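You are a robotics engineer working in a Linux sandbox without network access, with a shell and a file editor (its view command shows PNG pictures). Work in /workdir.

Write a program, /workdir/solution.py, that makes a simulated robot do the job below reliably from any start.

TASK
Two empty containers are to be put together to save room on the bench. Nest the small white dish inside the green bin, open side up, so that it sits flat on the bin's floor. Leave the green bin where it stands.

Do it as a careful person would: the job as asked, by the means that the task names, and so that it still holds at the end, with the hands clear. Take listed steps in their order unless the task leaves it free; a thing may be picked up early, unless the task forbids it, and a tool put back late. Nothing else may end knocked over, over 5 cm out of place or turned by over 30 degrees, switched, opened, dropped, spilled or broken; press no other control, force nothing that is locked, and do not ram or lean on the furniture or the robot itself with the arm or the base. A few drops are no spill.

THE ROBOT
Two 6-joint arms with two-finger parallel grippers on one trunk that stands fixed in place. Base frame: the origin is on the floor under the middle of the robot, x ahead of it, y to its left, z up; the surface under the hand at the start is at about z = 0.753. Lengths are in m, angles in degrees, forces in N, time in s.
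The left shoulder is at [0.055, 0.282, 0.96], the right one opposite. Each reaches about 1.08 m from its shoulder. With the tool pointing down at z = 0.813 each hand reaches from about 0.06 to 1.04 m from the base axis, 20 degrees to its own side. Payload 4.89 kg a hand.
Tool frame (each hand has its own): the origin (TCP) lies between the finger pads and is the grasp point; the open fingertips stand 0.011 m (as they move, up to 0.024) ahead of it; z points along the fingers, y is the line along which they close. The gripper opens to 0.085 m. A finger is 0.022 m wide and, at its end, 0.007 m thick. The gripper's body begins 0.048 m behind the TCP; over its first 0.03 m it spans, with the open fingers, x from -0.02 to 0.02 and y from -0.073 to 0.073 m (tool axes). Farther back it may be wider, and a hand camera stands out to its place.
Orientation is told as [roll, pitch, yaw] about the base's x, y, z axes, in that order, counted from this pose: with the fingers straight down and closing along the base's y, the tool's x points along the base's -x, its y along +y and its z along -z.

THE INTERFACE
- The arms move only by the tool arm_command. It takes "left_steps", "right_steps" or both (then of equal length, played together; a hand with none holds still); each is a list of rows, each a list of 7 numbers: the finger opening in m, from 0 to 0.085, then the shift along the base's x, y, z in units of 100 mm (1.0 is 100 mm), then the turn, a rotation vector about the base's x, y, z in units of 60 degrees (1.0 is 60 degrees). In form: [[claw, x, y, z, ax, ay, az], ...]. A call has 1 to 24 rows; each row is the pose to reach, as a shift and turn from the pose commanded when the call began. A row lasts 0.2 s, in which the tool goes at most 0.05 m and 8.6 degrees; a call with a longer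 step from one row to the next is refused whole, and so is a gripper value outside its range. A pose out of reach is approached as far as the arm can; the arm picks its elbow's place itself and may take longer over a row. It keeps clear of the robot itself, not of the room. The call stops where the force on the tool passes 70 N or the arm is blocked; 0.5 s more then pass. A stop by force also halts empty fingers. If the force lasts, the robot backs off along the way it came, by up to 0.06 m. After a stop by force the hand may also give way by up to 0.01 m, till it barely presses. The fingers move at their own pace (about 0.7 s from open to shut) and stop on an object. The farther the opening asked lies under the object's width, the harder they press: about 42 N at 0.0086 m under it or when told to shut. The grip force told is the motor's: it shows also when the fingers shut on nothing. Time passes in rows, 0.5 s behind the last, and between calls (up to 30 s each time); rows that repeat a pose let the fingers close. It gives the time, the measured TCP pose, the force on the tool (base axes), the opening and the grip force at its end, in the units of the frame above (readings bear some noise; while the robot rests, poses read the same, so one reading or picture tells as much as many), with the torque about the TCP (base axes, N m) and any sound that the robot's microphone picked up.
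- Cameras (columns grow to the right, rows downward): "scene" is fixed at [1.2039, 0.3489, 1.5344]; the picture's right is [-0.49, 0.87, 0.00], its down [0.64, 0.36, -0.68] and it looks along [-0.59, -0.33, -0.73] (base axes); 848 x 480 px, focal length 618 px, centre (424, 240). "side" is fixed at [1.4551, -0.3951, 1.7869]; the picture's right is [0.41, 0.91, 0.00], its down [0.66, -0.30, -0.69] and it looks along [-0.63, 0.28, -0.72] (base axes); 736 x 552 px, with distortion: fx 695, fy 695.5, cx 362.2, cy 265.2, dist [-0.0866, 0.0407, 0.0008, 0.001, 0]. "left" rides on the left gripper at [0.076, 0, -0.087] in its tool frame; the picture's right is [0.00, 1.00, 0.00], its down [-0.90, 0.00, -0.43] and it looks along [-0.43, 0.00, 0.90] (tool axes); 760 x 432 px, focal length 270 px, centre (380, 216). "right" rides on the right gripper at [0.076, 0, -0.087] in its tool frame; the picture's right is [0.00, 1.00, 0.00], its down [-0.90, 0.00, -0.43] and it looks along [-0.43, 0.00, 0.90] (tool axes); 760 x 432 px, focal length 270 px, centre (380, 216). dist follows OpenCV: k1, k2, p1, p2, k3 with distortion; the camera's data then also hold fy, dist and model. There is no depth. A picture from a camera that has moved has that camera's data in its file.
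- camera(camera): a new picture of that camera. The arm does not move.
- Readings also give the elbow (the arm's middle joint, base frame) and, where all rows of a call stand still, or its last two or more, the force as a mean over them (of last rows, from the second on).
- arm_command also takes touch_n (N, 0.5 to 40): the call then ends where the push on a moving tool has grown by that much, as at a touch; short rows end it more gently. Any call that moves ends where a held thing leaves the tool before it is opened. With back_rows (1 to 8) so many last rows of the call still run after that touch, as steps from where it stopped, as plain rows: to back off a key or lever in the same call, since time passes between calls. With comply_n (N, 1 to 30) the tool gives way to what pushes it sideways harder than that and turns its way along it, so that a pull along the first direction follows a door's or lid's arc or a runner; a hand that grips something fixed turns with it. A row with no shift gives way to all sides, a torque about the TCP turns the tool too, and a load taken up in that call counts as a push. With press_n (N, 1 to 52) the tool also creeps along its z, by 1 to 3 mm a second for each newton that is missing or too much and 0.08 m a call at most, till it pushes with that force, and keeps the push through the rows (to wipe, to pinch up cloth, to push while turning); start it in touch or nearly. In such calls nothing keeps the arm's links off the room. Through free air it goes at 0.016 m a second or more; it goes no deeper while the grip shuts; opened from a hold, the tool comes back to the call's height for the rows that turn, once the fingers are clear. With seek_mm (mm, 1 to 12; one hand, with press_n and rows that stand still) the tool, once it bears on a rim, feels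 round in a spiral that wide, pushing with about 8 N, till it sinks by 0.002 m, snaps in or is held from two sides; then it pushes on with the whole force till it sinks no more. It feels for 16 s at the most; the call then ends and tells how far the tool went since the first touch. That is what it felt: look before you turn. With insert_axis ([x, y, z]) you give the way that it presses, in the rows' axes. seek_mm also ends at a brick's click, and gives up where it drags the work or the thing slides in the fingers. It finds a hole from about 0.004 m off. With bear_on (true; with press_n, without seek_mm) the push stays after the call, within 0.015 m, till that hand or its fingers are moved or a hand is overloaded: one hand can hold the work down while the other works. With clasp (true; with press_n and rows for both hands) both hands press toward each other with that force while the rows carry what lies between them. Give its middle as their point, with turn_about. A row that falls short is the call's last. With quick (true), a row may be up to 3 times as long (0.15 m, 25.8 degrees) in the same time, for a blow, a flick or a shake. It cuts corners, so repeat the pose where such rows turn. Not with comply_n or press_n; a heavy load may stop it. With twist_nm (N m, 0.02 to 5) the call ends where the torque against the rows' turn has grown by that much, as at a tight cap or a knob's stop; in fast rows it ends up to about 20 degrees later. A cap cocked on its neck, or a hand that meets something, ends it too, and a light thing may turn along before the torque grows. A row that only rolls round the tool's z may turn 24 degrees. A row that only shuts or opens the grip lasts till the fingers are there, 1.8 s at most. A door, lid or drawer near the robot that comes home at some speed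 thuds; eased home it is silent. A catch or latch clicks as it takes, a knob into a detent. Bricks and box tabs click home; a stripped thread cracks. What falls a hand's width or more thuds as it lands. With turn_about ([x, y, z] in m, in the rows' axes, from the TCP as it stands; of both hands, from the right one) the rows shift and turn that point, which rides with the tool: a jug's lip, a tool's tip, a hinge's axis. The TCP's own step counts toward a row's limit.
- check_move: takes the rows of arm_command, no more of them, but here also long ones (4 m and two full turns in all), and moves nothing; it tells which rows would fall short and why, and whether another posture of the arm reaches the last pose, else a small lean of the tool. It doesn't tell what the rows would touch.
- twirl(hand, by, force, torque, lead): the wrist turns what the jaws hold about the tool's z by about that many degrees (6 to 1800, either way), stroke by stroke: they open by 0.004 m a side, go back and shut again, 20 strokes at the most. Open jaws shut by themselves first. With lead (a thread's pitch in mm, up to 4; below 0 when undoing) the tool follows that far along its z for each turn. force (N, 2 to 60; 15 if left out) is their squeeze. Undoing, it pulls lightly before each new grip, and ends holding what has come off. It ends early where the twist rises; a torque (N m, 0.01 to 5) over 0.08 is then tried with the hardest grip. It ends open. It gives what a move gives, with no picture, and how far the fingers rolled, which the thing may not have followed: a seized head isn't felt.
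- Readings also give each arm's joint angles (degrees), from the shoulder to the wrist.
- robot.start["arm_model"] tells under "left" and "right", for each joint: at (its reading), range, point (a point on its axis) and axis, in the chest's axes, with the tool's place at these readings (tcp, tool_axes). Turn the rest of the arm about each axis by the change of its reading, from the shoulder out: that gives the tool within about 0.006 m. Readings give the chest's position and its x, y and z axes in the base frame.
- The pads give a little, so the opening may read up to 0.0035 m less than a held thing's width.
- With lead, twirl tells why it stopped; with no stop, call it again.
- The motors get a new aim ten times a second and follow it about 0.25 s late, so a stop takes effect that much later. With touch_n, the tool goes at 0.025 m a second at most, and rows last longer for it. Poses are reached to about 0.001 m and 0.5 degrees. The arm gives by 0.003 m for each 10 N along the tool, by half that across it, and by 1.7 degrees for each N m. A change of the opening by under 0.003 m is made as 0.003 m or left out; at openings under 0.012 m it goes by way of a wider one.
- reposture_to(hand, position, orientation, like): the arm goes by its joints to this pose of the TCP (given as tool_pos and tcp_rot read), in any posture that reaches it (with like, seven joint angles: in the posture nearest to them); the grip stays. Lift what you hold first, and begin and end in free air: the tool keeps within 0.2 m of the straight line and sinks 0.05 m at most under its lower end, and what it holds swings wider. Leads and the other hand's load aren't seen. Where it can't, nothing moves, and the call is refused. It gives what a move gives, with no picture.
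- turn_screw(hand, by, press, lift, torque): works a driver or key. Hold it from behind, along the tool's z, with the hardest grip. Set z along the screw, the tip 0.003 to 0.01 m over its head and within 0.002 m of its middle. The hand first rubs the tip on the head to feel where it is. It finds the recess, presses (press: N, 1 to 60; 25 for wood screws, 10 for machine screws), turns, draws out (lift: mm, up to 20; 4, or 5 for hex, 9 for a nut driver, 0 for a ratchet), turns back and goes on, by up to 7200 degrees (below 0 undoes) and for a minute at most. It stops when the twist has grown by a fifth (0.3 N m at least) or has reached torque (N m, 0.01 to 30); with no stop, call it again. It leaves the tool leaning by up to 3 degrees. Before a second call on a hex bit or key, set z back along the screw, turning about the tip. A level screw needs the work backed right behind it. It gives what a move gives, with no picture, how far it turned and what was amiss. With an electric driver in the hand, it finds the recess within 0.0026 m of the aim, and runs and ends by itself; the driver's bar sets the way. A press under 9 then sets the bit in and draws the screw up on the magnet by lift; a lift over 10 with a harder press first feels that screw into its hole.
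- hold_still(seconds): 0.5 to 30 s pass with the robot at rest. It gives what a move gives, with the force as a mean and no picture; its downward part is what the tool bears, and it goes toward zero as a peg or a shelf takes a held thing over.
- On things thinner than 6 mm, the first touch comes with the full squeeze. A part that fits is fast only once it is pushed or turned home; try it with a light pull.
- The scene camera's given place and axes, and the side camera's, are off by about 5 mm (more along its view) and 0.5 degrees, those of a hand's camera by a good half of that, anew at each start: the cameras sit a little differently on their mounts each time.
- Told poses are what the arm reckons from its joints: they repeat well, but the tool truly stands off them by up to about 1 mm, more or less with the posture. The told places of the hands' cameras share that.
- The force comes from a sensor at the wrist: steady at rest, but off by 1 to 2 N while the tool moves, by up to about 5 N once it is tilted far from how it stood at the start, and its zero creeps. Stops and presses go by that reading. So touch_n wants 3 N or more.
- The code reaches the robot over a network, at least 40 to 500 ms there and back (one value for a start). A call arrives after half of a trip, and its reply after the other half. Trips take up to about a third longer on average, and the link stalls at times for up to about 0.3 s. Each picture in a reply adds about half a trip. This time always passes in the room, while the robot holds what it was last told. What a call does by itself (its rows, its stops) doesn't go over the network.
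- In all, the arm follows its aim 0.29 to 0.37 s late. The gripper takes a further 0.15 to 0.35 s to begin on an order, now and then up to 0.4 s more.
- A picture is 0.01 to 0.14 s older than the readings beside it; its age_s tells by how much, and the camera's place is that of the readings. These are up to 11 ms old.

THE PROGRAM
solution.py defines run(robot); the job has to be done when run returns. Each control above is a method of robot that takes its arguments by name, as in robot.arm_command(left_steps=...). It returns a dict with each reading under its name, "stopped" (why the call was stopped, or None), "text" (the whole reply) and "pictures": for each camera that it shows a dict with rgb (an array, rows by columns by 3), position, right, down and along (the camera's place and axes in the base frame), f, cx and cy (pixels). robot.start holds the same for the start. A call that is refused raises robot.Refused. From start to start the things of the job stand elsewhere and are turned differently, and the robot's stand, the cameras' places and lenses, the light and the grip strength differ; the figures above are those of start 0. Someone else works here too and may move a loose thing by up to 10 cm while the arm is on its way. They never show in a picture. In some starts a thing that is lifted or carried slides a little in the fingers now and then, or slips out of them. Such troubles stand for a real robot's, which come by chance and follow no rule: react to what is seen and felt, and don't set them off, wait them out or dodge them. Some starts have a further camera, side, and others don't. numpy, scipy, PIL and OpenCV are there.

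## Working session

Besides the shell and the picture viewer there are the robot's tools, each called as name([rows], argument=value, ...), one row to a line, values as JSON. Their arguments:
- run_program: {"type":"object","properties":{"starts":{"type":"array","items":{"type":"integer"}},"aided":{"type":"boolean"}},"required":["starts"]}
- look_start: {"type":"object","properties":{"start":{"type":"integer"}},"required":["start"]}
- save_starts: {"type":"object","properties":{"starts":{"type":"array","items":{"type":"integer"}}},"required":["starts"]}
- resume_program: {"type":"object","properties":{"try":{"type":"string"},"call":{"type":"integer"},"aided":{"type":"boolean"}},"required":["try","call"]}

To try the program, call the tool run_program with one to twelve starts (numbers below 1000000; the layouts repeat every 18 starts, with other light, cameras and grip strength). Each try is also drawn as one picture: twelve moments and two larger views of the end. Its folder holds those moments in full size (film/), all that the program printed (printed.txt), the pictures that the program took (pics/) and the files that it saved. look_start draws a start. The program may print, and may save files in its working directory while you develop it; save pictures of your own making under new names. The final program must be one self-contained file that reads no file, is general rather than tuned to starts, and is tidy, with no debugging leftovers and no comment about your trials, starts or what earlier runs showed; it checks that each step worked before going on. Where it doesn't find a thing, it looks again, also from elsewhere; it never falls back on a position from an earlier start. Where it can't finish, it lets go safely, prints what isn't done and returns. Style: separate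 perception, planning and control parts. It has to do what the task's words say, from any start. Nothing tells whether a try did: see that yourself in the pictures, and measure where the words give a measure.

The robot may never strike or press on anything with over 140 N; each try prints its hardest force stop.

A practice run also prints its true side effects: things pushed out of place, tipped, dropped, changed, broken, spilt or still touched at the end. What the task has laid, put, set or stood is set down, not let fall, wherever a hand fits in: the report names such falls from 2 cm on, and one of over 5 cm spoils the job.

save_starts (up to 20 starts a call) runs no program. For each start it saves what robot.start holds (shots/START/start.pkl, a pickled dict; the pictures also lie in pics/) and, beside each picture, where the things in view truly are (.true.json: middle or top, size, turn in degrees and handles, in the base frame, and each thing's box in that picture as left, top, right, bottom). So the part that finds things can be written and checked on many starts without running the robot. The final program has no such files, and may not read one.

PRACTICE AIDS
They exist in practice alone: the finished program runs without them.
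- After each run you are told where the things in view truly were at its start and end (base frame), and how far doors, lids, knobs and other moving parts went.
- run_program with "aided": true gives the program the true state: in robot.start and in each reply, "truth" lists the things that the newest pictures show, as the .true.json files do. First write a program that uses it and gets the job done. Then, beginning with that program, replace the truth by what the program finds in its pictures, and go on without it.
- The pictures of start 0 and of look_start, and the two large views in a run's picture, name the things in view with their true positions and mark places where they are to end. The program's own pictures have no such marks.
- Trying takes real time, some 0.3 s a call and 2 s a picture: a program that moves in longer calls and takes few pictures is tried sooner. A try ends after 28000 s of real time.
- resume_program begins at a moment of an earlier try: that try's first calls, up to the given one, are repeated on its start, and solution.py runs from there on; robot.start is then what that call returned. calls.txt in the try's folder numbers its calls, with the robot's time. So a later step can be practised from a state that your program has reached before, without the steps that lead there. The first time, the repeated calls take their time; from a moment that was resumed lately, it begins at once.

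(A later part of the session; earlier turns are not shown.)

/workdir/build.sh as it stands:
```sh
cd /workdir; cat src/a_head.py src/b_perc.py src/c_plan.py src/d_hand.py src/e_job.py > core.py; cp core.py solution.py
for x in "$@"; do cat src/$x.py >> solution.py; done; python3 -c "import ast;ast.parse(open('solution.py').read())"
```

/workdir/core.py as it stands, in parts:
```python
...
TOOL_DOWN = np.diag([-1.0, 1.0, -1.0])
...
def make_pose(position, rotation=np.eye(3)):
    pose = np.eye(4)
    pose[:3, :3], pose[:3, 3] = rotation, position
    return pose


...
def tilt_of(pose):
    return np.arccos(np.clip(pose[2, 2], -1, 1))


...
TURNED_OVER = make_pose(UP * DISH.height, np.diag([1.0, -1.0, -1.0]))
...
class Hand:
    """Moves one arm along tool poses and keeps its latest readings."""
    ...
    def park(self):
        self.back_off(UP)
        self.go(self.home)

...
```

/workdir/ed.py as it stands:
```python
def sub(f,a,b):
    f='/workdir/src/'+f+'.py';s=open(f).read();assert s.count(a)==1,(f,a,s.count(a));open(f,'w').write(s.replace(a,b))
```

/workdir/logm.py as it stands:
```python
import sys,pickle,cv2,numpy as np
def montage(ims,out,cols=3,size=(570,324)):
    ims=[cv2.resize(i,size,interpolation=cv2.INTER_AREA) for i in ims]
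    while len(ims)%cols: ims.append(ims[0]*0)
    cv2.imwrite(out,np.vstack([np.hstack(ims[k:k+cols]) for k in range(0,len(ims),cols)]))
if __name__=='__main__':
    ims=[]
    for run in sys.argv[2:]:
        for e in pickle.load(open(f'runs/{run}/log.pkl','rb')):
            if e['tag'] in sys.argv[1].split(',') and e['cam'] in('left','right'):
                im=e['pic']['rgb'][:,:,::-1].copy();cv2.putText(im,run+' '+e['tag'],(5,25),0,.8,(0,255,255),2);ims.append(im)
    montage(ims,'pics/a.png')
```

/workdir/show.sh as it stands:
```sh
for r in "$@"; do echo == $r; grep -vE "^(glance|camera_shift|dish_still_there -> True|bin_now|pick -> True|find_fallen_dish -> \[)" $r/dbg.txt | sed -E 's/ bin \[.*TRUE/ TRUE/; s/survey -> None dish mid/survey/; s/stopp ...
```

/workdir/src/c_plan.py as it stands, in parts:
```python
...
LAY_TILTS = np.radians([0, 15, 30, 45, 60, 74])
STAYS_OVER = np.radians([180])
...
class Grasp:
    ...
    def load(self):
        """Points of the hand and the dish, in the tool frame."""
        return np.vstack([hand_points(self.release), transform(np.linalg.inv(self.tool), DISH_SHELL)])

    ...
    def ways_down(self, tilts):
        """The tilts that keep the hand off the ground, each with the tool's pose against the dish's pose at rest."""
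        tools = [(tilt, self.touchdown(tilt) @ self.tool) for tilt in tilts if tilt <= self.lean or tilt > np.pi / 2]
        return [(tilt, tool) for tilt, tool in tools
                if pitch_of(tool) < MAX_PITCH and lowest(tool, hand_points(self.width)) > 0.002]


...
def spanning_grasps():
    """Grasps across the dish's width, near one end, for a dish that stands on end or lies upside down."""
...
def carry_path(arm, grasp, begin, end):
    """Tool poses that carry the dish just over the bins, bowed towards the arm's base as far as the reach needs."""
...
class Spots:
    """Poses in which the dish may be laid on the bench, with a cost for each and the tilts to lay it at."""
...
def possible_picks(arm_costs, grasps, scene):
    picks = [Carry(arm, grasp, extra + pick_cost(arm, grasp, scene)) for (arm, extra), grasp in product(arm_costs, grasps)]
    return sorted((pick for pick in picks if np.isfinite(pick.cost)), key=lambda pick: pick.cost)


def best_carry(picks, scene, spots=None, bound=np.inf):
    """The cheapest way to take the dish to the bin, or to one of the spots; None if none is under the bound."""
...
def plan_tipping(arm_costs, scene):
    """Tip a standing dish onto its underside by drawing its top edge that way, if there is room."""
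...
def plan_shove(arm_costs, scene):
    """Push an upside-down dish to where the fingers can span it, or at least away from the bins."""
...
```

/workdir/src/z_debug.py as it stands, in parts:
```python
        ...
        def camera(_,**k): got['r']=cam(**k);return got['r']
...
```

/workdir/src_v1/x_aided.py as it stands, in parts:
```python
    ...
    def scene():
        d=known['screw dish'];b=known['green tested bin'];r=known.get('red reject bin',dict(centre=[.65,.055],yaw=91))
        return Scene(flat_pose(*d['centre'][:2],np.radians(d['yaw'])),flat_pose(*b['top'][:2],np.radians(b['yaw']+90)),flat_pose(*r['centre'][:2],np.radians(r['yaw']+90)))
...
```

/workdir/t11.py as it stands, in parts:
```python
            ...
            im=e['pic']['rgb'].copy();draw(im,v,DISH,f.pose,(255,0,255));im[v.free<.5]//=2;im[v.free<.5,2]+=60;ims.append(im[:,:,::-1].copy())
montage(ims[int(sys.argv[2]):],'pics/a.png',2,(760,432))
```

```bash
cd /workdir && python3 -c "
from t10 import *
SC=pickle.load(open('scenes.pkl','rb'));run,sc,cl=SC[17];print(np.round(sc[1],3),np.round(sc[0],3),np.round(sc[2],3))"; (timeout 550 sh -c 'python3 sim.py stand 32; python3 sim.py stand2 32; python3 sim.py leanover 16' > /tmp/s1.txt &  timeout 550 sh -c 'python3 sim.py over 32; python3 sim.py inover 8' >/tmp/s2.txt; wait); cat /tmp/s1.txt /tmp/s2.txt | cut -c1-330
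```

```text
[[ 0.995 -0.097  0.     0.851]
 [ 0.097  0.995  0.    -0.061]
 [ 0.     0.     1.     0.753]
 [ 0.     0.     0.     1.   ]] [[ 0.999  0.053  0.     0.867]
 [-0.053  0.999  0.     0.065]
 [ 0.     0.     1.     0.753]
 [ 0.     0.     0.     1.   ]] [[ 1.    -0.019  0.     0.6  ]
 [ 0.019  1.     0.     0.055]
 [ 0.     0.     1.     0.753]
 [ 0.     0.     0.     1.   ]]
3 [ 0.834 -0.021  0.796] yaw 19 tilt 90 end NONE
8 [ 0.942 -0.008  0.796] yaw 32 tilt 90 end NONE
12 [ 0.944 -0.019  0.783] yaw -27 tilt 90  NONE
stand ok 29 of 32 steps [ 0  8 21]
5 [0.772 0.034 0.783] yaw 12 tilt 90  NONE
stand2 ok 31 of 32 steps [ 0  0 31]
5 [0.771 0.034 0.784] yaw 5 tilt 106  NONE
leanover ok 15 of 16 steps [ 0  0 15]
0 [ 0.833 -0.015  0.762] yaw 17 tilt 180  Stroke(left push [-0.02 -0.02  0.  ] pitch 12 cost 0.29) | Carry(left side w0.06 lean 180 pitch 0->0 tilt 180 [0.83 0.03] cost 2.05) | Carry(left side w0.06 lean 180 pitch 0->0 tilt 180 [0.83 0.03] cost 0.02) | Carry(left side w0.06 lean 180 pitch 0->0 tilt 180 [0.83 0.03] cost 0.02)
1 [ 0.935 -0.022  0.762] yaw 165 tilt 180  Carry(right side w0.06 lean 157 pitch 23->23 tilt 180 [ 0.87 -0.  ] cost 0.91) | Carry(right side w0.06 lean 157 pitch 23->23 tilt 180 [ 0.87 -0.  ] cost 0.13) | Carry(right side w0.06 lean 157 pitch 23->23 tilt 180 [ 0.87 -0.  ] cost 0.13) | Carry(right side w0.06 lean 157 pitch 23->23
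3 [0.931 0.03  0.762] yaw 156 tilt 180  Carry(left side w0.06 lean 157 pitch 23->23 tilt 180 [0.87 0.05] cost 1.09) | Carry(right side w0.06 lean 157 pitch 23->23 tilt 180 [0.87 0.05] cost 0.56) | Carry(right side w0.06 lean 157 pitch 23->23 tilt 180 [0.87 0.05] cost 0.56) | Carry(right side w0.06 lean 157 pitch 23->23 tilt 180 
6 [ 0.826 -0.002  0.762] yaw 175 tilt 180  Carry(right side w0.06 lean 180 pitch 0->0 tilt 180 [ 0.83 -0.  ] cost 0.05) | Carry(right side w0.06 lean 180 pitch 0->0 tilt 180 [ 0.83 -0.  ] cost 0.05) | Carry(right side w0.06 lean 180 pitch 0->0 tilt 180 [ 0.83 -0.  ] cost 0.05) | Carry(right side w0.06 lean 180 pitch 0->0 tilt 18
8 [0.865 0.048 0.762] yaw 128 tilt 180  Carry(left side w0.06 lean 157 pitch 23->23 tilt 180 [0.83 0.05] cost 0.27) | Carry(right side w0.06 lean 157 pitch 23->23 tilt 180 [0.83 0.05] cost 0.00) | Carry(left side w0.06 lean 157 pitch 23->23 tilt 180 [0.83 0.05] cost 0.00) | Carry(right side w0.06 lean 157 pitch 23->23 tilt 180 [
9 [0.937 0.062 0.762] yaw 147 tilt 180  Carry(left side w0.06 lean 157 pitch 23->23 tilt 180 [0.84 0.04] cost 0.88) | Carry(left side w0.06 lean 180 pitch 0->0 tilt 180 [0.82 0.04] cost 0.28) | Carry(right side w0.06 lean 180 pitch 0->0 tilt 180 [0.82 0.04] cost 0.20) | Carry(right side w0.06 lean 180 pitch 0->0 tilt 180 [0.82 0
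0 [ 0.798 -0.004  0.762] yaw 45 tilt 180  Carry(left side w0.06 lean 157 pitch 23->23 tilt 180 [0.84 0.04] cost 1.66) | Carry(left side w0.06 lean 180 pitch 0->0 tilt 180 [0.84 0.04] cost 0.02) | Carry(left side w0.06 lean 180 pitch 0->0 tilt 180 [0.84 0.04] cost 0.02) | Carry(left side w0.06 lean 180 pitch 0->0 tilt 180 [0.84 0
7 [0.787 0.11  0.762] yaw 128 tilt 180  Carry(left side w0.06 lean 180 pitch 0->0 tilt 180 [0.79 0.09] cost 0.12) | Carry(right side w0.06 lean 180 pitch 0->0 tilt 180 [0.79 0.09] cost 0.02) | Carry(right side w0.06 lean 180 pitch 0->0 tilt 180 [0.79 0.09] cost 0.02) | Carry(right side w0.06 lean 180 pitch 0->0 tilt 180 [0.79 0.
9 [ 0.955 -0.     0.762] yaw 154 tilt 180  Stroke(left push [-0.023 -0.017  0.   ] pitch 24 cost 0.42) | Carry(left side w0.06 lean 157 pitch 23->23 tilt 180 [0.82 0.05] cost 1.84) | Carry(right side w0.06 lean 180 pitch 0->0 tilt 180 [0.82 0.05] cost 0.10) | Carry(right side w0.06 lean 157 pitch 23->23 tilt 180 [0.82 0.05] cost
14 [0.887 0.013 0.762] yaw 51 tilt 180  Stroke(left push [-0.038  0.031  0.   ] pitch 27 cost 0.51) | Carry(left side w0.06 lean 180 pitch 0->0 tilt 180 [0.85 0.04] cost 0.16) | Carry(left side w0.06 lean 180 pitch 0->0 tilt 180 [0.85 0.04] cost 0.16) | Carry(left side w0.06 lean 180 pitch 0->0 tilt 180 [0.85 0.04] cost 0.16)
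over ok 22 of 32 steps [ 0  0 11  9  2]
0 [ 0.835 -0.097  0.766] yaw -3 tilt 180  Stroke(right push [-0.029  0.001  0.   ] pitch 27 cost 1.22) | Stroke(right push [-0.024  0.015  0.   ] pitch 12 cost 0.40) | Carry(right side w0.06 lean 180 pitch 0->0 tilt 180 [ 0.65 -0.11] cost 1.87) | Carry(right side w0.06 lean 180 pitch 0->0 tilt 180 [ 0.65 -0.11] cost 0.00)
1 [ 0.854 -0.139  0.766] yaw -3 tilt 180  NONE
2 [ 0.825 -0.135  0.766] yaw -6 tilt 180  Stroke(right push [-0.024  0.016  0.   ] pitch 12 cost 0.27) | Carry(right side w0.06 lean 180 pitch 0->0 tilt 180 [ 0.68 -0.15] cost 2.37) | Carry(left side w0.06 lean 180 pitch 0->0 tilt 180 [ 0.68 -0.15] cost 0.03) | Carry(right side w0.06 lean 157 pitch 23->23 tilt 180 [ 0.68 -0.15] 
3 [ 0.862 -0.116  0.766] yaw -11 tilt 180  NONE
4 [ 0.74  -0.085  0.766] yaw 153 tilt 180  Stroke(right push [-0.026  0.041  0.   ] pitch 17 cost 0.76) | Carry(right side w0.06 lean 157 pitch 23->23 tilt 180 [ 0.57 -0.1 ] cost 2.33) | Carry(right side w0.06 lean 157 pitch 23->23 tilt 180 [ 0.57 -0.1 ] cost 0.02) | Carry(left side w0.06 lean 180 pitch 0->0 tilt 180 [ 0.57 -0.1
5 [ 0.81  -0.034  0.766] yaw -4 tilt 180  Stroke(right push [-0.029  0.002  0.   ] pitch 12 cost 1.50) | Stroke(right push [-0.024  0.015  0.   ] pitch 12 cost 0.21) | Carry(right side w0.06 lean 180 pitch 0->0 tilt 180 [ 0.62 -0.06] cost 2.57) | Carry(right side w0.06 lean 157 pitch 23->23 tilt 180 [ 0.62 -0.06] cost 0.00)
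6 [ 0.812 -0.146  0.766] yaw -179 tilt 180  Stroke(right push [-0.029 -0.001  0.   ] pitch 12 cost 0.21) | NONE
7 [ 0.834 -0.056  0.766] yaw -22 tilt 180  Stroke(right push [ 0.018 -0.022  0.   ] pitch 12 cost 0.58) | NONE
inover ok 0 of 8 steps []
```

```bash
cd /workdir && python3 - <<'E'
from ed import sub
sub('c_plan','''    if detour or direct or tilt_of(scene.dish) < np.radians(150):
        return detour or direct
    return best_carry(spans, scene, replace(spots, tilts=STAYS_OVER)) or plan_shove(arm_costs, scene)''','''    if detour or direct:
        return detour or direct
    if tilt_of(scene.dish) < np.radians(150):
        return plan_tipping(arm_costs, replace(scene, dish=scene.dish @ TURNED_OVER))
    return (spans and best_carry(spans, scene, turning_spots(arm_costs, scene, spots))) or plan_shove(arm_costs, scene)''')
sub('c_plan','''def carry_path(''','''def carry_path(''')
sub('c_plan','''@dataclass
class Stroke:''','''def turning_spots(arm_costs, scene, spots):
    """The spots as places for an upside-down dish, with the cost of taking it from there so that it can be turned up."""
    grasps = [grasp for grasp in spanning_grasps() if grasp.ways_down(LAY_TILTS)]
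    picks = [possible_picks(arm_costs, grasps, replace(scene, dish=rest @ TURNED_OVER)) for rest in spots.rests]
    return Spots(spots.rests, spots.costs + [found[0].cost if found else np.inf for found in picks], STAYS_OVER)


@dataclass
class Stroke:''')
E
sh build.sh z_debug;(timeout 570 sh -c 'python3 sim.py stand 32; python3 sim.py stand2 16; python3 sim.py lean 16; python3 sim.py inover 6' > /tmp/s1.txt &  timeout 570 sh -c 'python3 sim.py over 32' >/tmp/s2.txt; wait); cat /tmp/s1.txt /tmp/s2.txt | cut -c1-330
```

```text
stand ok 32 of 32 steps [ 0  8 24]
5 [0.772 0.034 0.783] yaw 12 tilt 90  NONE
stand2 ok 15 of 16 steps [ 0  0 15]
lean ok 16 of 16 steps [ 0 12  4]
1 [ 0.854 -0.139  0.766] yaw -3 tilt 180  NONE
3 [ 0.862 -0.116  0.766] yaw -11 tilt 180  NONE
inover ok 4 of 6 steps [0 0 0 0 2 2]
over ok 32 of 32 steps [ 0  0 11 16  5]
```

```bash
cd /workdir && cat src/x_drag.py | head -24; for r in runs/009_* runs/008_start1; do echo $r $(tail -1 $r/calls.txt | cut -c1-80); done
```

```text
def run(robot):
    f=open('dbg.txt','w')
    def P(*a): print(*a,file=f,flush=True)
    side=min(('left','right'),key=lambda s:robot.start[s+'_tool_pos'][2])
    h=Hand(robot,side)
    def tr(tag):
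        for c in (side,'scene'):
            d=[t for t in robot.camera(camera=c).get('truth',[]) if 'dish' in t['name']]
            if d: break
        P(tag,h.reading['t'],np.round(h.pose[:3,3],4),h.reading[side+'_force'],(h.reading['stopped'] or '')[:60],d and (d[0]['centre'],d[0]['yaw'],d[0]['tilt']));return d[0] if d else None
    d=tr('start');c=np.array(d['centre'])
    def drag(path,step=.004):
        h.follow(path,step,press_n=5,insert_axis=[0,0,-1]);h.aim=h.pose
    if d['tilt']<120:
        h.opening=SHUT;R=turn([0,-.15,0])@TOOL_DOWN;tip=transform(make_pose([0,0,0],R),finger_points(0.0));low=tip[tip[:,2]<tip[:,2].min()+.001].mean(0)
        T=make_pose(c+UP*.03-low,R);h.go(shifted(T,UP*.03));h.feel_towards(shifted(T,-UP*.005));tr('touch')
        drag([shifted(h.aim,[0,.03,0])]);tr('dragged');h.rise_to(.9);tr('up')
    else:
        h.opening=.05;R=turn([0,-.3,0])@TOOL_DOWN;R=turn(UP*np.radians(-35))@R;tip=transform(make_pose([0,0,0],R),finger_points(.05));low=tip[tip[:,2]<tip[:,2].min()+.001].mean(0)
        T=make_pose(c+UP*.009-low,R);h.go(shifted(T,UP*.07));h.feel_towards(shifted(T,-UP*.005));tr('touch')
        drag([shifted(h.aim,[-.03,.02,0])]);tr('dragged')
        a=h.aim;m=a[:3,3]+low
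        drag([make_pose(m,turn(UP*t))@make_pose(-m)@a for t in np.linspace(0,.7,8)]);tr('twisted');h.rise_to(.9);tr('up')
runs/009_start0 111 227.1 s camera
runs/009_start11 47 96.6 s camera
runs/009_start14 76 176.0 s camera
runs/009_start17 29 71.3 s camera
runs/009_start2 176 338.1 s camera
runs/009_start3 44 108.3 s camera
runs/009_start4 75 159.2 s camera
runs/009_start5 113 234.8 s camera
runs/009_start6 28 59.8 s camera
runs/009_start7 35 93.4 s camera
runs/009_start8 75 155.3 s camera
runs/009_start9 40 85.6 s camera
runs/008_start1 29 74.9 s camera
```

```bash
cd /workdir && cat > src/x_resume.py <<'E'

# ---- test fixture: goes home first, so that a resumed run begins like a fresh one
_run2=run
def run(robot):
    for side,p in (('left',[0.548,0.267,1.09]),('right',[0.586,-0.255,1.04])):
        h=Hand(robot,side);h.home=make_pose(p,TOOL_DOWN);h.park();last=h.reading
    class R:
        Refused=robot.Refused;arm_command=staticmethod(robot.arm_command);camera=staticmethod(robot.camera)
        start={**robot.start,**last,'pictures':robot.camera(camera='scene')['pictures']}
    _run2(R)
E
sh build.sh z_debug x_resume
```

```text
(no output)
```

resume_program(try="009_start3", call=44, aided=true)

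```text
start 3: the program ran to its end; ended at 1542 s after 551 calls; force stops 0; side effects: screw dish tipped; tester was pushed out of place; picture: runs/013_start3/film.png
truly, at the start (base frame, m): screw dish middle [0.898, 0.023, 0.762], turned 112.0 degrees; green tested bin top [0.9, -0.1, 0.755], turned 90.0 degrees; tester lid middle [0.639, 0.238, 0.834], turned to -0.0 degrees (shut 0.0, open 100.0); supply mains plug middle [0.605, -0.288, 0.819], turned -180.0 degrees; tester mains plug middle [0.705, -0.288, 0.819], turned -180.0 degrees; supply mains cord middle [0.562, 0.241, 0.761]; circuit board tester middle [0.638, 0.28, 0.796], turned 90.0 degrees; test button middle [0.648, 0.355, 0.807], slid to -0.0 (shut 0.0, open 0.004); red reject bin middle [0.7, 0.055, 0.783], turned 91.0 degrees; circuit board middle [0.701, 0.056, 0.762], turned -177.0 degrees; tester power switch middle [0.648, 0.393, 0.808], turned to -12.0 degrees (shut -12.0, open 12.0); tester mains cord middle [0.625, -0.077, 0.766]; ink pad middle [0.865, -0.242, 0.761], turned 90.0 degrees
truly, at the end (base frame, m): 
truly, parts that move: tester lid turns from 0 (shut) to 100 (open) degrees: -0 at the start, -0 to -0 on the way, -0 at the end; test button slides from 0 (shut) to 4 (open) mm: -0 at the start, -0 to -0 on the way, -0 at the end; tester power switch turns from -12 (shut) to 12 (open) degrees: -12 at the start, -12 to -12 on the way, -12 at the end
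Not done: the dish does not lie flat in the bin.
```

resume_program(try="009_start7", call=35, aided=true)

```text
start 7: the program ran to its end; ended at 225 s after 46 calls; force stops 0; side effects: none; picture: runs/014_start7/film.png
truly, at the start (base frame, m): screw dish middle [0.87, 0.072, 0.762], turned 49.0 degrees; green tested bin top [0.8, -0.05, 0.755], turned 90.0 degrees; tester lid middle [0.539, 0.288, 0.834], turned to -0.0 degrees (shut 0.0, open 100.0); test button middle [0.548, 0.405, 0.807], slid to -0.0 (shut 0.0, open 0.004); supply mains plug middle [0.505, -0.238, 0.819], turned 180.0 degrees; circuit board tester middle [0.538, 0.33, 0.796], turned 90.0 degrees; tester power switch middle [0.549, 0.443, 0.808], turned to -12.0 degrees (shut -12.0, open 12.0); tester mains plug middle [0.605, -0.238, 0.819], turned 180.0 degrees; supply mains cord middle [0.462, 0.291, 0.761]; circuit board middle [0.751, 0.396, 0.771], turned 96.0 degrees; red reject bin middle [0.6, 0.105, 0.783], turned 91.0 degrees; circuit board middle [0.601, 0.105, 0.762], turned -177.0 degrees; silicone key strip middle [0.807, 0.261, 0.768], turned 179.0 degrees; silicone key strip middle [0.813, 0.283, 0.768], turned 178.0 degrees; silicone key strip middle [0.811, 0.239, 0.768], turned 177.0 degrees; silicone key strip middle [0.807, 0.217, 0.768], turned 177.0 degrees
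truly, at the end (base frame, m): screw dish middle [0.825, -0.052, 0.766], turned -180.0 degrees; green tested bin top [0.8, -0.05, 0.755], turned 90.0 degrees; green tested bin middle [0.8, -0.05, 0.783], turned 90.0 degrees; tester mains plug middle [0.605, -0.238, 0.819], turned 180.0 degrees; supply mains plug middle [0.505, -0.238, 0.819], turned 180.0 degrees; inspection stamp middle [0.9, -0.185, 0.792], turned -180.0 degrees; ink pad middle [0.765, -0.192, 0.761], turned 90.0 degrees; silicone key strip middle [0.807, 0.217, 0.768], turned 177.0 degrees; red reject bin middle [0.6, 0.105, 0.783], turned 91.0 degrees; circuit board middle [0.601, 0.105, 0.762], turned -177.0 degrees; silicone key strip middle [0.811, 0.239, 0.768], turned 177.0 degrees; key strip tray middle [0.81, 0.25, 0.771], turned 88.0 degrees; silicone key strip middle [0.807, 0.261, 0.768], turned 179.0 degrees; tester mains cord middle [0.525, -0.027, 0.766]; silicone key strip middle [0.813, 0.283, 0.768], turned 178.0 degrees; lot card middle [0.934, 0.25, 0.761], turned 90.0 degrees
truly, parts that move: tester lid turns from 0 (shut) to 100 (open) degrees: -0 at the start, -0 to -0 on the way, -0 at the end; test button slides from 0 (shut) to 4 (open) mm: -0 at the start, -0 to -0 on the way, -0 at the end; tester power switch turns from -12 (shut) to 12 (open) degrees: -12 at the start, -12 to -12 on the way, -12 at the end
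Done: the white dish lies flat in the green bin, open side up.
```

resume_program(try="009_start9", call=40, aided=true)

```text
start 9: the program ran to its end; ended at 1129 s after 487 calls; force stops 0; side effects: none; picture: runs/015_start9/film.png
truly, at the start (base frame, m): screw dish middle [0.899, 0.073, 0.762], turned -2.0 degrees; green tested bin top [0.929, -0.093, 0.755], turned 77.0 degrees; tester lid middle [0.589, 0.238, 0.834], turned to -0.0 degrees (shut 0.0, open 100.0); tester mains plug middle [0.655, -0.288, 0.819], turned -180.0 degrees; supply mains plug middle [0.555, -0.288, 0.819], turned -180.0 degrees; test button middle [0.598, 0.355, 0.807], slid to -0.0 (shut 0.0, open 0.004); circuit board tester middle [0.588, 0.28, 0.796], turned 90.0 degrees; tester power switch middle [0.598, 0.393, 0.808], turned to -12.0 degrees (shut -12.0, open 12.0); supply mains cord middle [0.512, 0.241, 0.761]; circuit board middle [0.801, 0.346, 0.771], turned 96.0 degrees; red reject bin middle [0.65, 0.055, 0.783], turned 91.0 degrees; circuit board middle [0.651, 0.056, 0.762], turned -177.0 degrees; ink pad middle [0.815, -0.242, 0.761], turned 90.0 degrees; silicone key strip middle [0.857, 0.211, 0.768], turned 179.0 degrees; silicone key strip middle [0.863, 0.233, 0.768], turned 178.0 degrees; silicone key strip middle [0.861, 0.189, 0.768], turned 177.0 degrees
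truly, at the end (base frame, m): screw dish middle [0.824, 0.032, 0.762], turned 32.0 degrees; green tested bin top [0.929, -0.093, 0.755], turned 77.0 degrees; silicone key strip middle [0.857, 0.167, 0.768], turned 177.0 degrees; silicone key strip middle [0.861, 0.189, 0.768], turned 177.0 degrees; key strip tray middle [0.86, 0.2, 0.771], turned 88.0 degrees; silicone key strip middle [0.857, 0.211, 0.768], turned 179.0 degrees; green tested bin middle [0.929, -0.093, 0.783], turned 77.0 degrees; silicone key strip middle [0.863, 0.233, 0.768], turned 178.0 degrees; lot card middle [0.984, 0.2, 0.761], turned 90.0 degrees; supply mains plug middle [0.555, -0.288, 0.819], turned -180.0 degrees; red reject bin middle [0.65, 0.055, 0.783], turned 91.0 degrees; tester mains plug middle [0.655, -0.288, 0.819], turned -180.0 degrees; circuit board middle [0.651, 0.056, 0.762], turned -177.0 degrees; circuit board middle [0.854, 0.352, 0.772], turned -86.0 degrees; circuit board middle [0.889, 0.347, 0.765], turned 31.0 degrees; inspection stamp middle [0.95, -0.235, 0.792], turned -180.0 degrees
truly, parts that move: tester lid turns from 0 (shut) to 100 (open) degrees: -0 at the start, -0 to -0 on the way, -0 at the end; test button slides from 0 (shut) to 4 (open) mm: -0 at the start, -0 to -0 on the way, -0 at the end; tester power switch turns from -12 (shut) to 12 (open) degrees: -12 at the start, -12 to -12 on the way, -12 at the end; spring test pins slides from 0 (shut) to 2 (open) mm: -0 at the start, -0 to -0 on the way, -0 at the end
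Not done: the dish does not lie flat in the bin.
```

```bash
cd /workdir && sh show.sh runs/013_start3 | cut -c1-170 | head -60; sh show.sh runs/015_start9 | cut -c1-170| head -24;  sh show.sh runs/014_start7 | cut -c1-170
```

```text
== runs/013_start3
survey [0.9119 0.0142 0.7619] [yaw 7 tilt 180] TRUE [0.912, 0.016, 0.762] yaw -173.0 tilt 180 (14.0s)
make_plan -> Stroke(left push shift [0.0386 0.0292 0.    ] pitch 12 cost 0.25)  (8.8s)
survey [0.912  0.0152 0.762 ] [yaw -174 tilt 180] TRUE [0.912, 0.016, 0.762] yaw -173.0 tilt 180 (14.5s)
make_plan -> Stroke(left push shift [0.0387 0.029  0.    ] pitch 12 cost 0.24)  (8.9s)
   stop left 213.3 [8.624e-01 6.000e-04 7.883e-01] aim [0.8933 0.023  0.7879] gap 0.0 [0.1, 0.4, -0.1]  TOUCH
survey [0.9177 0.0171 0.762 ] [yaw 6 tilt 180] TRUE [0.918, 0.018, 0.762] yaw -174.0 tilt 180 (12.0s)
make_plan -> Stroke(left push shift [-0.0054  0.0487  0.    ] pitch 27 cost 1.35)  (5.2s)
   stop left 261.7 [0.9352 0.0023 0.7899] aim [0.9324 0.0287 0.7895] gap 0.0 [-0.2, 1.1, -0.5]  TOUCH
survey [0.9135 0.0356 0.762 ] [yaw -167 tilt 180] TRUE [0.914, 0.036, 0.762] yaw -167.0 tilt 180 (11.6s)
make_plan -> Stroke(left push shift [-0.0063  0.0283  0.    ] pitch 17 cost 0.30)  (3.3s)
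survey [0.9089 0.0592 0.762 ] [yaw 11 tilt 180] TRUE [0.909, 0.06, 0.762] yaw -169.0 tilt 180 (11.8s)
make_plan -> Carry(left side w 0.06 lean 157 cost 1.20 to SPOT over)  (5.8s)
hold_now -> Grasp(lean 157.0 depth 115.6 at [-22.    0.   -6.9])  (0.0s)
hold_now -> Grasp(lean 157.0 depth 115.6 at [-22.    0.   -6.9])  (0.0s)
   stop left 372.1 [ 0.7165 -0.0941  0.8482] aim [ 0.7133 -0.0963  0.7785] gap 0.0601 [1.0, 0.0, -1.7] SHORT ght_elbow: [0.115, -0.41, 1.3811]
left joints allow a turn about the tool's z of: [70.0, -270.0]
chest p
lower -> False  (0.0s)
hold_now -> Grasp(lean 157.0 depth 115.6 at [-22.    0.   -6.9])  (0.0s)
   stop left 377.4 [ 0.7167 -0.0938  0.8515] aim [ 0.7133 -0.0963  0.7785] gap 0.0601 [0.8, 0.2, -1.2] SHORT ight_elbow: [0.115, -0.41, 1.3811]
left joints allow a turn about the tool's z of: [0.0, -270.0]
chest p
lower -> False  (0.0s)
hold_now -> Grasp(lean 157.0 depth 115.6 at [-22.    0.   -6.9])  (0.0s)
   stop left 382.5 [ 0.7167 -0.0938  0.8516] aim [ 0.7133 -0.0963  0.7785] gap 0.0601 [1.5, 0.3, -1.5] SHORT ight_elbow: [0.115, -0.41, 1.3811]
left joints allow a turn about the tool's z of: [0.0, -270.0]
chest p
lower -> False  (0.0s)
hold_now -> Grasp(lean 157.0 depth 115.6 at [-22.    0.   -6.9])  (0.0s)
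   stop left 387.6 [ 0.7167 -0.0938  0.8515] aim [ 0.7133 -0.0963  0.7785] gap 0.0601 [1.1, 0.3, -1.5] SHORT ight_elbow: [0.115, -0.41, 1.3811]
left joints allow a turn about the tool's z of: [0.0, -270.0]
chest p
lower -> False  (0.0s)
hold_now -> Grasp(lean 157.0 depth 115.6 at [-22.    0.   -6.9])  (0.0s)
   stop left 392.6 [ 0.7167 -0.0938  0.8516] aim [ 0.7133 -0.0963  0.7785] gap 0.0601 [1.5, 0.1, -1.5] SHORT ight_elbow: [0.115, -0.41, 1.3811]
left joints allow a turn about the tool's z of: [0.0, -270.0]
chest p
lower -> False  (0.0s)
hold_now -> Grasp(lean 157.0 depth 115.6 at [-22.    0.   -6.9])  (0.0s)
   stop left 397.7 [ 0.7167 -0.0938  0.8515] aim [ 0.7133 -0.0963  0.7785] gap 0.0601 [1.4, 0.1, -1.2] SHORT ight_elbow: [0.115, -0.41, 1.3811]
left joints allow a turn about the tool's z of: [0.0, -270.0]
chest p
lower -> False  (0.0s)
deliver -> False  (0.7s)
   stop left 407.7 [0.887  0.0544 0.7921] aim [0.8873 0.055  0.7785] gap 0.0601 [0.6, 0.8, -1.0]  TOUCH
lower -> False  (0.0s)
survey [0.9052 0.0578 0.762 ] [yaw 11 tilt 180] TRUE [0.906, 0.058, 0.762] yaw -169.0 tilt 180 (11.6s)
make_plan -> Carry(left side w 0.06 lean 157 cost 1.16 to SPOT over)  (4.7s)
hold_now -> Grasp(lean 157.0 depth 115.6 at [-22.    0.   -6.9])  (0.0s)
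   stop left 472.0 [ 0.7137 -0.093   0.8522] aim [ 0.7097 -0.0977  0.8519] gap 0.0601 [1.3, 0.4, -1.7] SHORT ght_elbow: [0.115, -0.41, 1.3811]
left joints allow a turn about the tool's z of: [70.0, -270.0]
chest p
hold_now -> Grasp(lean 157.0 depth 115.6 at [-22.    0.   -6.9])  (0.0s)
   stop left 474.1 [ 0.7138 -0.0929  0.8521] aim [ 0.7097 -0.0977  0.8519] gap 0.0601 [0.8, 0.5, -1.6] SHORT ght_elbow: [0.115, -0.41, 1.3811]
left joints allow a turn about the tool's z of: [70.0, -270.0]
chest p
hold_now -> Grasp(lean 157.0 depth 115.6 at [-22.    0.   -6.9])  (0.0s)
   stop left 476.2 [ 0.7138 -0.0929  0.8521] aim [ 0.7097 -0.0977  0.8519] gap 0.0601 [1.2, 0.7, -1.3] SHORT ght_elbow: [0.115, -0.41, 1.3811]
left joints allow a turn about the tool's z of: [70.0, -270.0]
== runs/015_start9
survey [0.8249 0.2581 0.792 ] [yaw -104 tilt 44] TRUE [0.96, -0.023, 0.795] yaw 77.0 tilt 63 (19.9s)
make_plan -> Carry(left side w 0.003 lean 0 cost 2.44 to SPOT)  (1.9s)
survey [ 0.96   -0.0227  0.7957] [yaw 77 tilt 62] TRUE [0.96, -0.023, 0.795] yaw 77.0 tilt 63 (12.0s)
make_plan -> Carry(left end w 0.003 lean 20 cost 4.25 to SPOT)  (1.0s)
hold_now -> Grasp(lean 18.7 depth 11.3 at [-40.9   6.3  33.3])  (0.0s)
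hold_now -> Grasp(lean 18.7 depth 11.3 at [-40.9   6.3  33.3])  (0.0s)
   stop left 181.4 [0.8025 0.0113 0.7884] aim [0.8022 0.0114 0.7869] gap 0.0029 [0.2, -1.0, 1.0]  TOUCH
lower -> True  (0.0s)
deliver -> True  (0.1s)
survey [0.8179 0.05   0.762 ] [yaw 76 tilt 0] TRUE [0.817, 0.05, 0.762] yaw 76.0 tilt 0 (6.3s)
make_plan -> Carry(left side w 0.003 lean 0 cost 0.12 to SPOT)  (1.8s)
hold_now -> Grasp(lean 0.8 depth 13.4 at [  0.8 -28.1  29.1])  (0.0s)
hold_now -> Grasp(lean 1.0 depth 14.0 at [  0.6 -28.   28.6])  (0.0s)
   stop left 222.2 [0.8457 0.0446 0.7826] aim [0.8455 0.0442 0.7777] gap 0.0029 [-0.1, -0.5, 1.4]  TOUCH
lower -> True  (0.0s)
deliver -> True  (0.2s)
survey [0.8184 0.0503 0.762 ] [yaw 77 tilt 0] TRUE [0.818, 0.05, 0.762] yaw 77.0 tilt 0 (7.5s)
make_plan -> Carry(left side w 0.003 lean 0 cost 0.11 to SPOT)  (1.8s)
hold_now -> Grasp(lean 1.4 depth 14.3 at [ -0.8 -28.2  28.4])  (0.0s)
hold_now -> Grasp(lean 1.8 depth 14.5 at [ -1.2 -28.   28.2])  (0.0s)
   stop left 267.4 [0.8448 0.0434 0.7822] aim [0.8456 0.043  0.7775] gap 0.0029 [0.4, -0.1, 0.8]  TOUCH
lower -> True  (0.0s)
deliver -> True  (0.2s)
== runs/014_start7
survey [0.7981 0.0308 0.7829] [yaw -173 tilt 90] TRUE [0.799, 0.031, 0.783] yaw 6.0 tilt 90 (15.4s)
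make_plan -> Carry(left end w 0.003 lean 36 cost 3.21 to bin)  (1.5s)
survey [0.7988 0.0313 0.7837] [yaw -174 tilt 90] TRUE [0.799, 0.031, 0.783] yaw 6.0 tilt 90 (12.7s)
make_plan -> Carry(left end w 0.003 lean 36 cost 3.19 to bin)  (1.1s)
hold_now -> Grasp(lean 36.0 depth 13.5 at [-41.    4.2  30.7])  (0.0s)
hold_now -> Grasp(lean 33.7 depth 11.4 at [-41.1   3.7  33. ])  (0.0s)
   stop left 208.5 [ 0.784  -0.0501  0.796 ] aim [ 0.7841 -0.0501  0.7908] gap 0.003 [0.0, 1.8, 0.7]  TOUCH
lower -> True  (0.0s)
deliver -> True  (0.2s)
survey [ 0.8248 -0.052   0.766 ] [yaw 0 tilt 0] TRUE [0.825, -0.052, 0.766] yaw -180.0 tilt 0 (8.3s)
```

View /workdir/runs/013_start3/film.png

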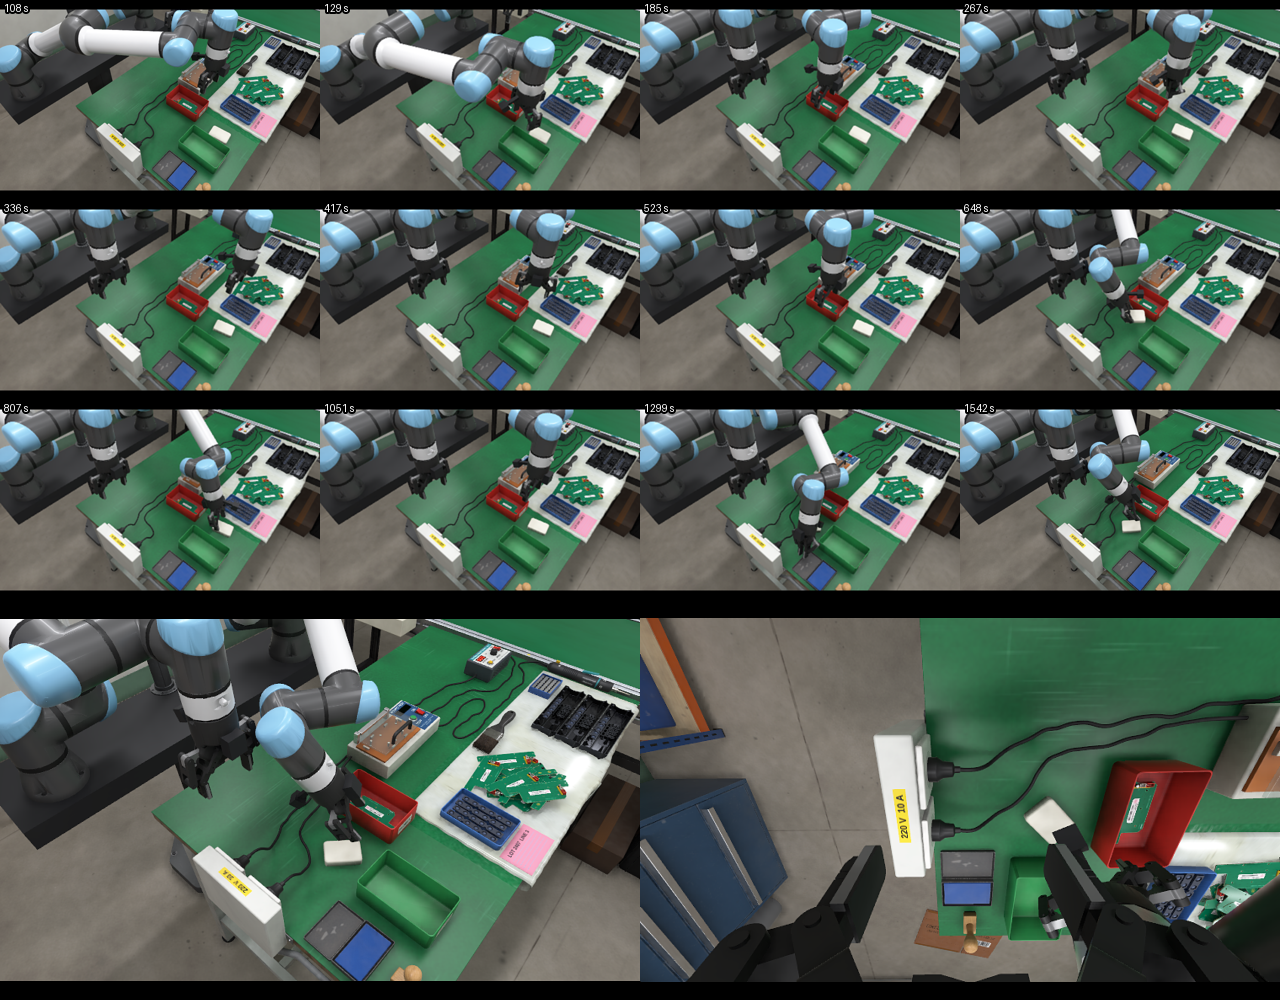

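```bash
cd /workdir && grep -E "^(survey|make_plan)|stop" runs/013_start3/dbg.txt | grep -v SHORT | sed -E 's/ bin \[.*TRUE/ TRUE/; s/survey -> None dish mid/survey/; s/stopped in row [0-9]+ \((left|right) hand\)://; s/; the commanded.*//; s/the force on the tool changed by as much as was asked/TOUCH/' | cut -c1-150 | awk 'NR>12' | awk '!s[substr($0,1,40)]++' | head -40; ls runs/013_start3 | head; python3 - <<'E'
import pickle,json,glob
print(sorted({t['name'] for f in glob.glob('shots/3/pics/*.true.json') for t in (lambda j: j if isinstance(j,list) else j.get('things',j))(json.load(open(f)))}))
E
```

```text
   stop left 407.7 [0.887  0.0544 0.7921] aim [0.8873 0.055  0.7785] gap 0.0601 [0.6, 0.8, -1.0]  TOUCH
survey [0.9052 0.0578 0.762 ] [0.9052 0.0578 0.7710 yaw 11 tilt 180] TRUE [0.906, 0.058, 0.762] yaw -169.0 tilt 180 (11.6s)
make_plan -> Carry(left side w 0.06 lean 157 cost 1.16 to SPOT over)  (4.7s)
   stop left 495.4 [0.8844 0.0529 0.7779] aim [0.8836 0.0536 0.7739] gap 0.0601 [1.0, 0.8, -0.8]  TOUCH
survey [0.906  0.0569 0.7619] [0.9060 0.0569 0.7709 yaw 11 tilt 180] TRUE [0.907, 0.057, 0.762] yaw -169.0 tilt 180 (11.4s)
   stop left 582.9 [0.8843 0.0523 0.7805] aim [0.8844 0.0526 0.7785] gap 0.0601 [0.7, 0.1, -0.1]  TOUCH
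survey [0.9059 0.0565 0.7619] [0.9059 0.0565 0.7709 yaw 12 tilt 180] TRUE [0.906, 0.057, 0.762] yaw -168.0 tilt 180 (11.2s)
   stop left 668.0 [0.8841 0.0516 0.7878] aim [0.8843 0.0521 0.7785] gap 0.0601 [0.6, 0.6, 0.1]  TOUCH
survey [0.9047 0.0557 0.7619] [0.9047 0.0557 0.7709 yaw 12 tilt 180] TRUE [0.905, 0.056, 0.762] yaw -169.0 tilt 180 (11.6s)
   stop left 756.9 [0.8833 0.0511 0.7783] aim [0.8831 0.0513 0.7739] gap 0.0601 [0.4, 1.0, -0.8]  TOUCH
survey [0.9046 0.0553 0.762 ] [0.9046 0.0553 0.7710 yaw -169 tilt 180] TRUE [0.905, 0.056, 0.762] yaw -169.0 tilt 180 (10.9s)
   stop left 842.4 [0.8827 0.0505 0.7896] aim [0.8831 0.051  0.7785] gap 0.0601 [-0.5, 1.1, -0.1]  TOUCH
survey [0.9018 0.0543 0.762 ] [0.9018 0.0543 0.7710 yaw 12 tilt 180] TRUE [0.732, -0.079, 0.835] yaw -136.0 tilt 173 (11.6s)
   stop left 928.9 [0.8799 0.0503 0.7943] aim [0.8803 0.0497 0.7785] gap 0.0601 [0.3, 1.0, -1.2]  TOUCH
survey [0.8979 0.0537 0.762 ] [0.8979 0.0537 0.7710 yaw 12 tilt 180] TRUE [0.898, 0.054, 0.762] yaw -168.0 tilt 180 (9.9s)
   stop left 992.4 [0.8783 0.0555 0.8083] aim [0.878  0.0557 0.7757] gap 0.0601 [0.1, 0.6, 0.2]  TOUCH
   stop left 1000.3 [0.8781 0.0556 0.8077] aim [0.878  0.0557 0.7757] gap 0.0601 [-0.3, 0.3, -0.1]  TOUCH
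   stop left 1008.1 [0.878  0.0559 0.8123] aim [0.878  0.0557 0.7757] gap 0.0601 [-0.1, 0.8, 0.3]  TOUCH
   stop left 1015.6 [0.8778 0.0563 0.8121] aim [0.878  0.0557 0.7757] gap 0.0601 [-0.3, 0.8, 0.8]  TOUCH
   stop left 1023.2 [0.8781 0.0552 0.8113] aim [0.878  0.0557 0.7757] gap 0.0601 [-0.2, 0.9, -0.8]  TOUCH
   stop left 1030.7 [0.8778 0.0554 0.8136] aim [0.878  0.0557 0.7757] gap 0.0601 [-0.7, 1.2, 0.0]  TOUCH
   stop left 1040.0 [0.8762 0.0491 0.8159] aim [0.8764 0.0491 0.7757] gap 0.0601 [-0.3, 0.2, 0.4]  TOUCH
survey [0.8839 0.0504 0.7619] [0.8839 0.0504 0.7709 yaw -168 tilt 180] TRUE [0.884, 0.051, 0.762] yaw -168.0 tilt 180 (11.4s)
   stop left 1104.3 [ 0.7086 -0.1058  0.7848] aim [ 0.7083 -0.1051  0.7757] gap 0.0601 [-0.6, 0.2, -0.2]  TOUCH
survey [0.6991 0.2252 0.7796] [0.7081 0.2249 0.7789 yaw -92 tilt 86] TRUE [0.724, -0.089, 0.832] yaw -135.0 tilt 172 (17.5s)
make_plan -> Carry(left end w 0.003 lean 44 cost 5.21 to bin)  (0.7s)
survey [ 0.8224 -0.23    0.7686] [0.8222 -0.2299 0.7596 yaw 90 tilt 1] TRUE [0.724, -0.089, 0.832] yaw -135.0 tilt 172 (12.8s)
make_plan -> Carry(left side w 0.003 lean 36 cost 3.08 to bin)  (1.7s)
survey [ 0.8204 -0.2281  0.7754] [0.8221 -0.2288 0.7666 yaw -91 tilt 12] TRUE [0.724, -0.089, 0.832] yaw -135.0 tilt 172 (11.8s)
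survey [ 0.7231 -0.0908  0.7619] [0.7231 -0.0908 0.7709 yaw 45 tilt 180] TRUE [0.724, -0.089, 0.832] yaw -135.0 tilt 172 (11.4s)
survey [ 0.8206 -0.2281  0.7748] [0.8222 -0.2283 0.7659 yaw -90 tilt 10] TRUE [0.724, -0.089, 0.832] yaw -135.0 tilt 172 (12.3s)
survey [ 0.7231 -0.0907  0.7619] [0.7231 -0.0907 0.7709 yaw -135 tilt 180] TRUE [0.724, -0.089, 0.832] yaw -135.0 tilt 172 (12.5s)
survey [ 0.8206 -0.2281  0.7751] [0.8222 -0.2284 0.7662 yaw -91 tilt 11] TRUE [0.724, -0.089, 0.832] yaw -135.0 tilt 172 (8.6s)
survey [ 0.8202 -0.2282  0.7753] [0.8217 -0.2289 0.7665 yaw -91 tilt 11] TRUE [0.724, -0.089, 0.832] yaw -135.0 tilt 172 (12.6s)
survey [ 0.8204 -0.228   0.7752] [0.8220 -0.2287 0.7664 yaw -91 tilt 11] TRUE [0.724, -0.089, 0.832] yaw -135.0 tilt 172 (12.7s)
survey [ 0.8217 -0.2289  0.7718] [0.8214 -0.2296 0.7629 yaw -91 tilt 5] TRUE [0.724, -0.089, 0.832] yaw -135.0 tilt 172 (10.3s)
calls.txt
dbg.txt
film
film.png
log.pkl
pics
printed.txt
solution.py
['circuit board', 'circuit board tester', 'green tested bin', 'ink pad', 'red reject bin', 'screw dish', 'supply mains cord', 'supply mains plug', 'test button', 'tester lid', 'tester mains cord', 'tester mains plug', 'tester power switch']
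```

```bash
cd /workdir && grep -n -A9 "0.6991 0.2252" runs/013_start3/dbg.txt | cut -c1-170; awk '$2>366 && $2<378' runs/013_start3/calls.txt | cut -c1-150; cat > t14.py <<'E'
from data import *
L=load('013_start3');V=[e for e in L if e['kind']=='view' and e['tag'] in('deliver','place')]
print(len(V));ims=[]
for i in (0,1,6,55,56,60,62,63,64):
    if i<len(V):
        e=V[i];im=e['pic']['rgb'][:,:,::-1].copy();t=e['truth']['screw dish'];cv2.putText(im,f"{i} {t['centre']} t{t['tilt']} tcp {np.round(e['tool'][:3,3],3)}",(5,25),0,.7,(0,255,255),2);ims.append(im)
montage(ims,'pics/a.png',3,(507,288))
E
python3 t14.py
```

```text
314:survey -> None dish mid [0.6991 0.2252 0.7796] [0.7081 0.2249 0.7789 yaw -92 tilt 86] bin [0.8990 -0.0995 0.7530 yaw -0 tilt 0] red [0.6999 0.0552 0.7530 yaw 1 tilt 0
315-make_plan -> Carry(left end w 0.003 lean 44 cost 5.21 to bin)  (0.7s)
316-   stop left 1147.1 [0.626  0.26   0.8901] aim [0.617  0.2639 0.8634] gap 0.0211 [34.6, -15.9, 49.7] SHORT 5, -0.41, 1.3811]
317-left joints allow a turn about the tool's z of: [170.0, -170.0]
318-chest position: [-0.00
319-pick -> False  (0.0s)
320-   stop left 1150.7 [0.7939 0.067  0.9511] aim [0.8035 0.0627 0.978 ] gap 0.0182 [-0.5, 0.5, -1.3] SHORT 5, -0.41, 1.3811]
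321-left joints allow a turn about the tool's z of: [250.0, -90.0]
322-chest position: [0.0001
323-find_fallen_dish -> [0.8222 -0.2299 0.7596 yaw 90 tilt 1]  (4.6s)
124 369.8 s arm_command
125 370.2 s camera
126 372.1 s arm_command
127 373.6 s arm_command
128 375.3 s arm_command
129 375.7 s camera
130 377.4 s arm_command
58
```

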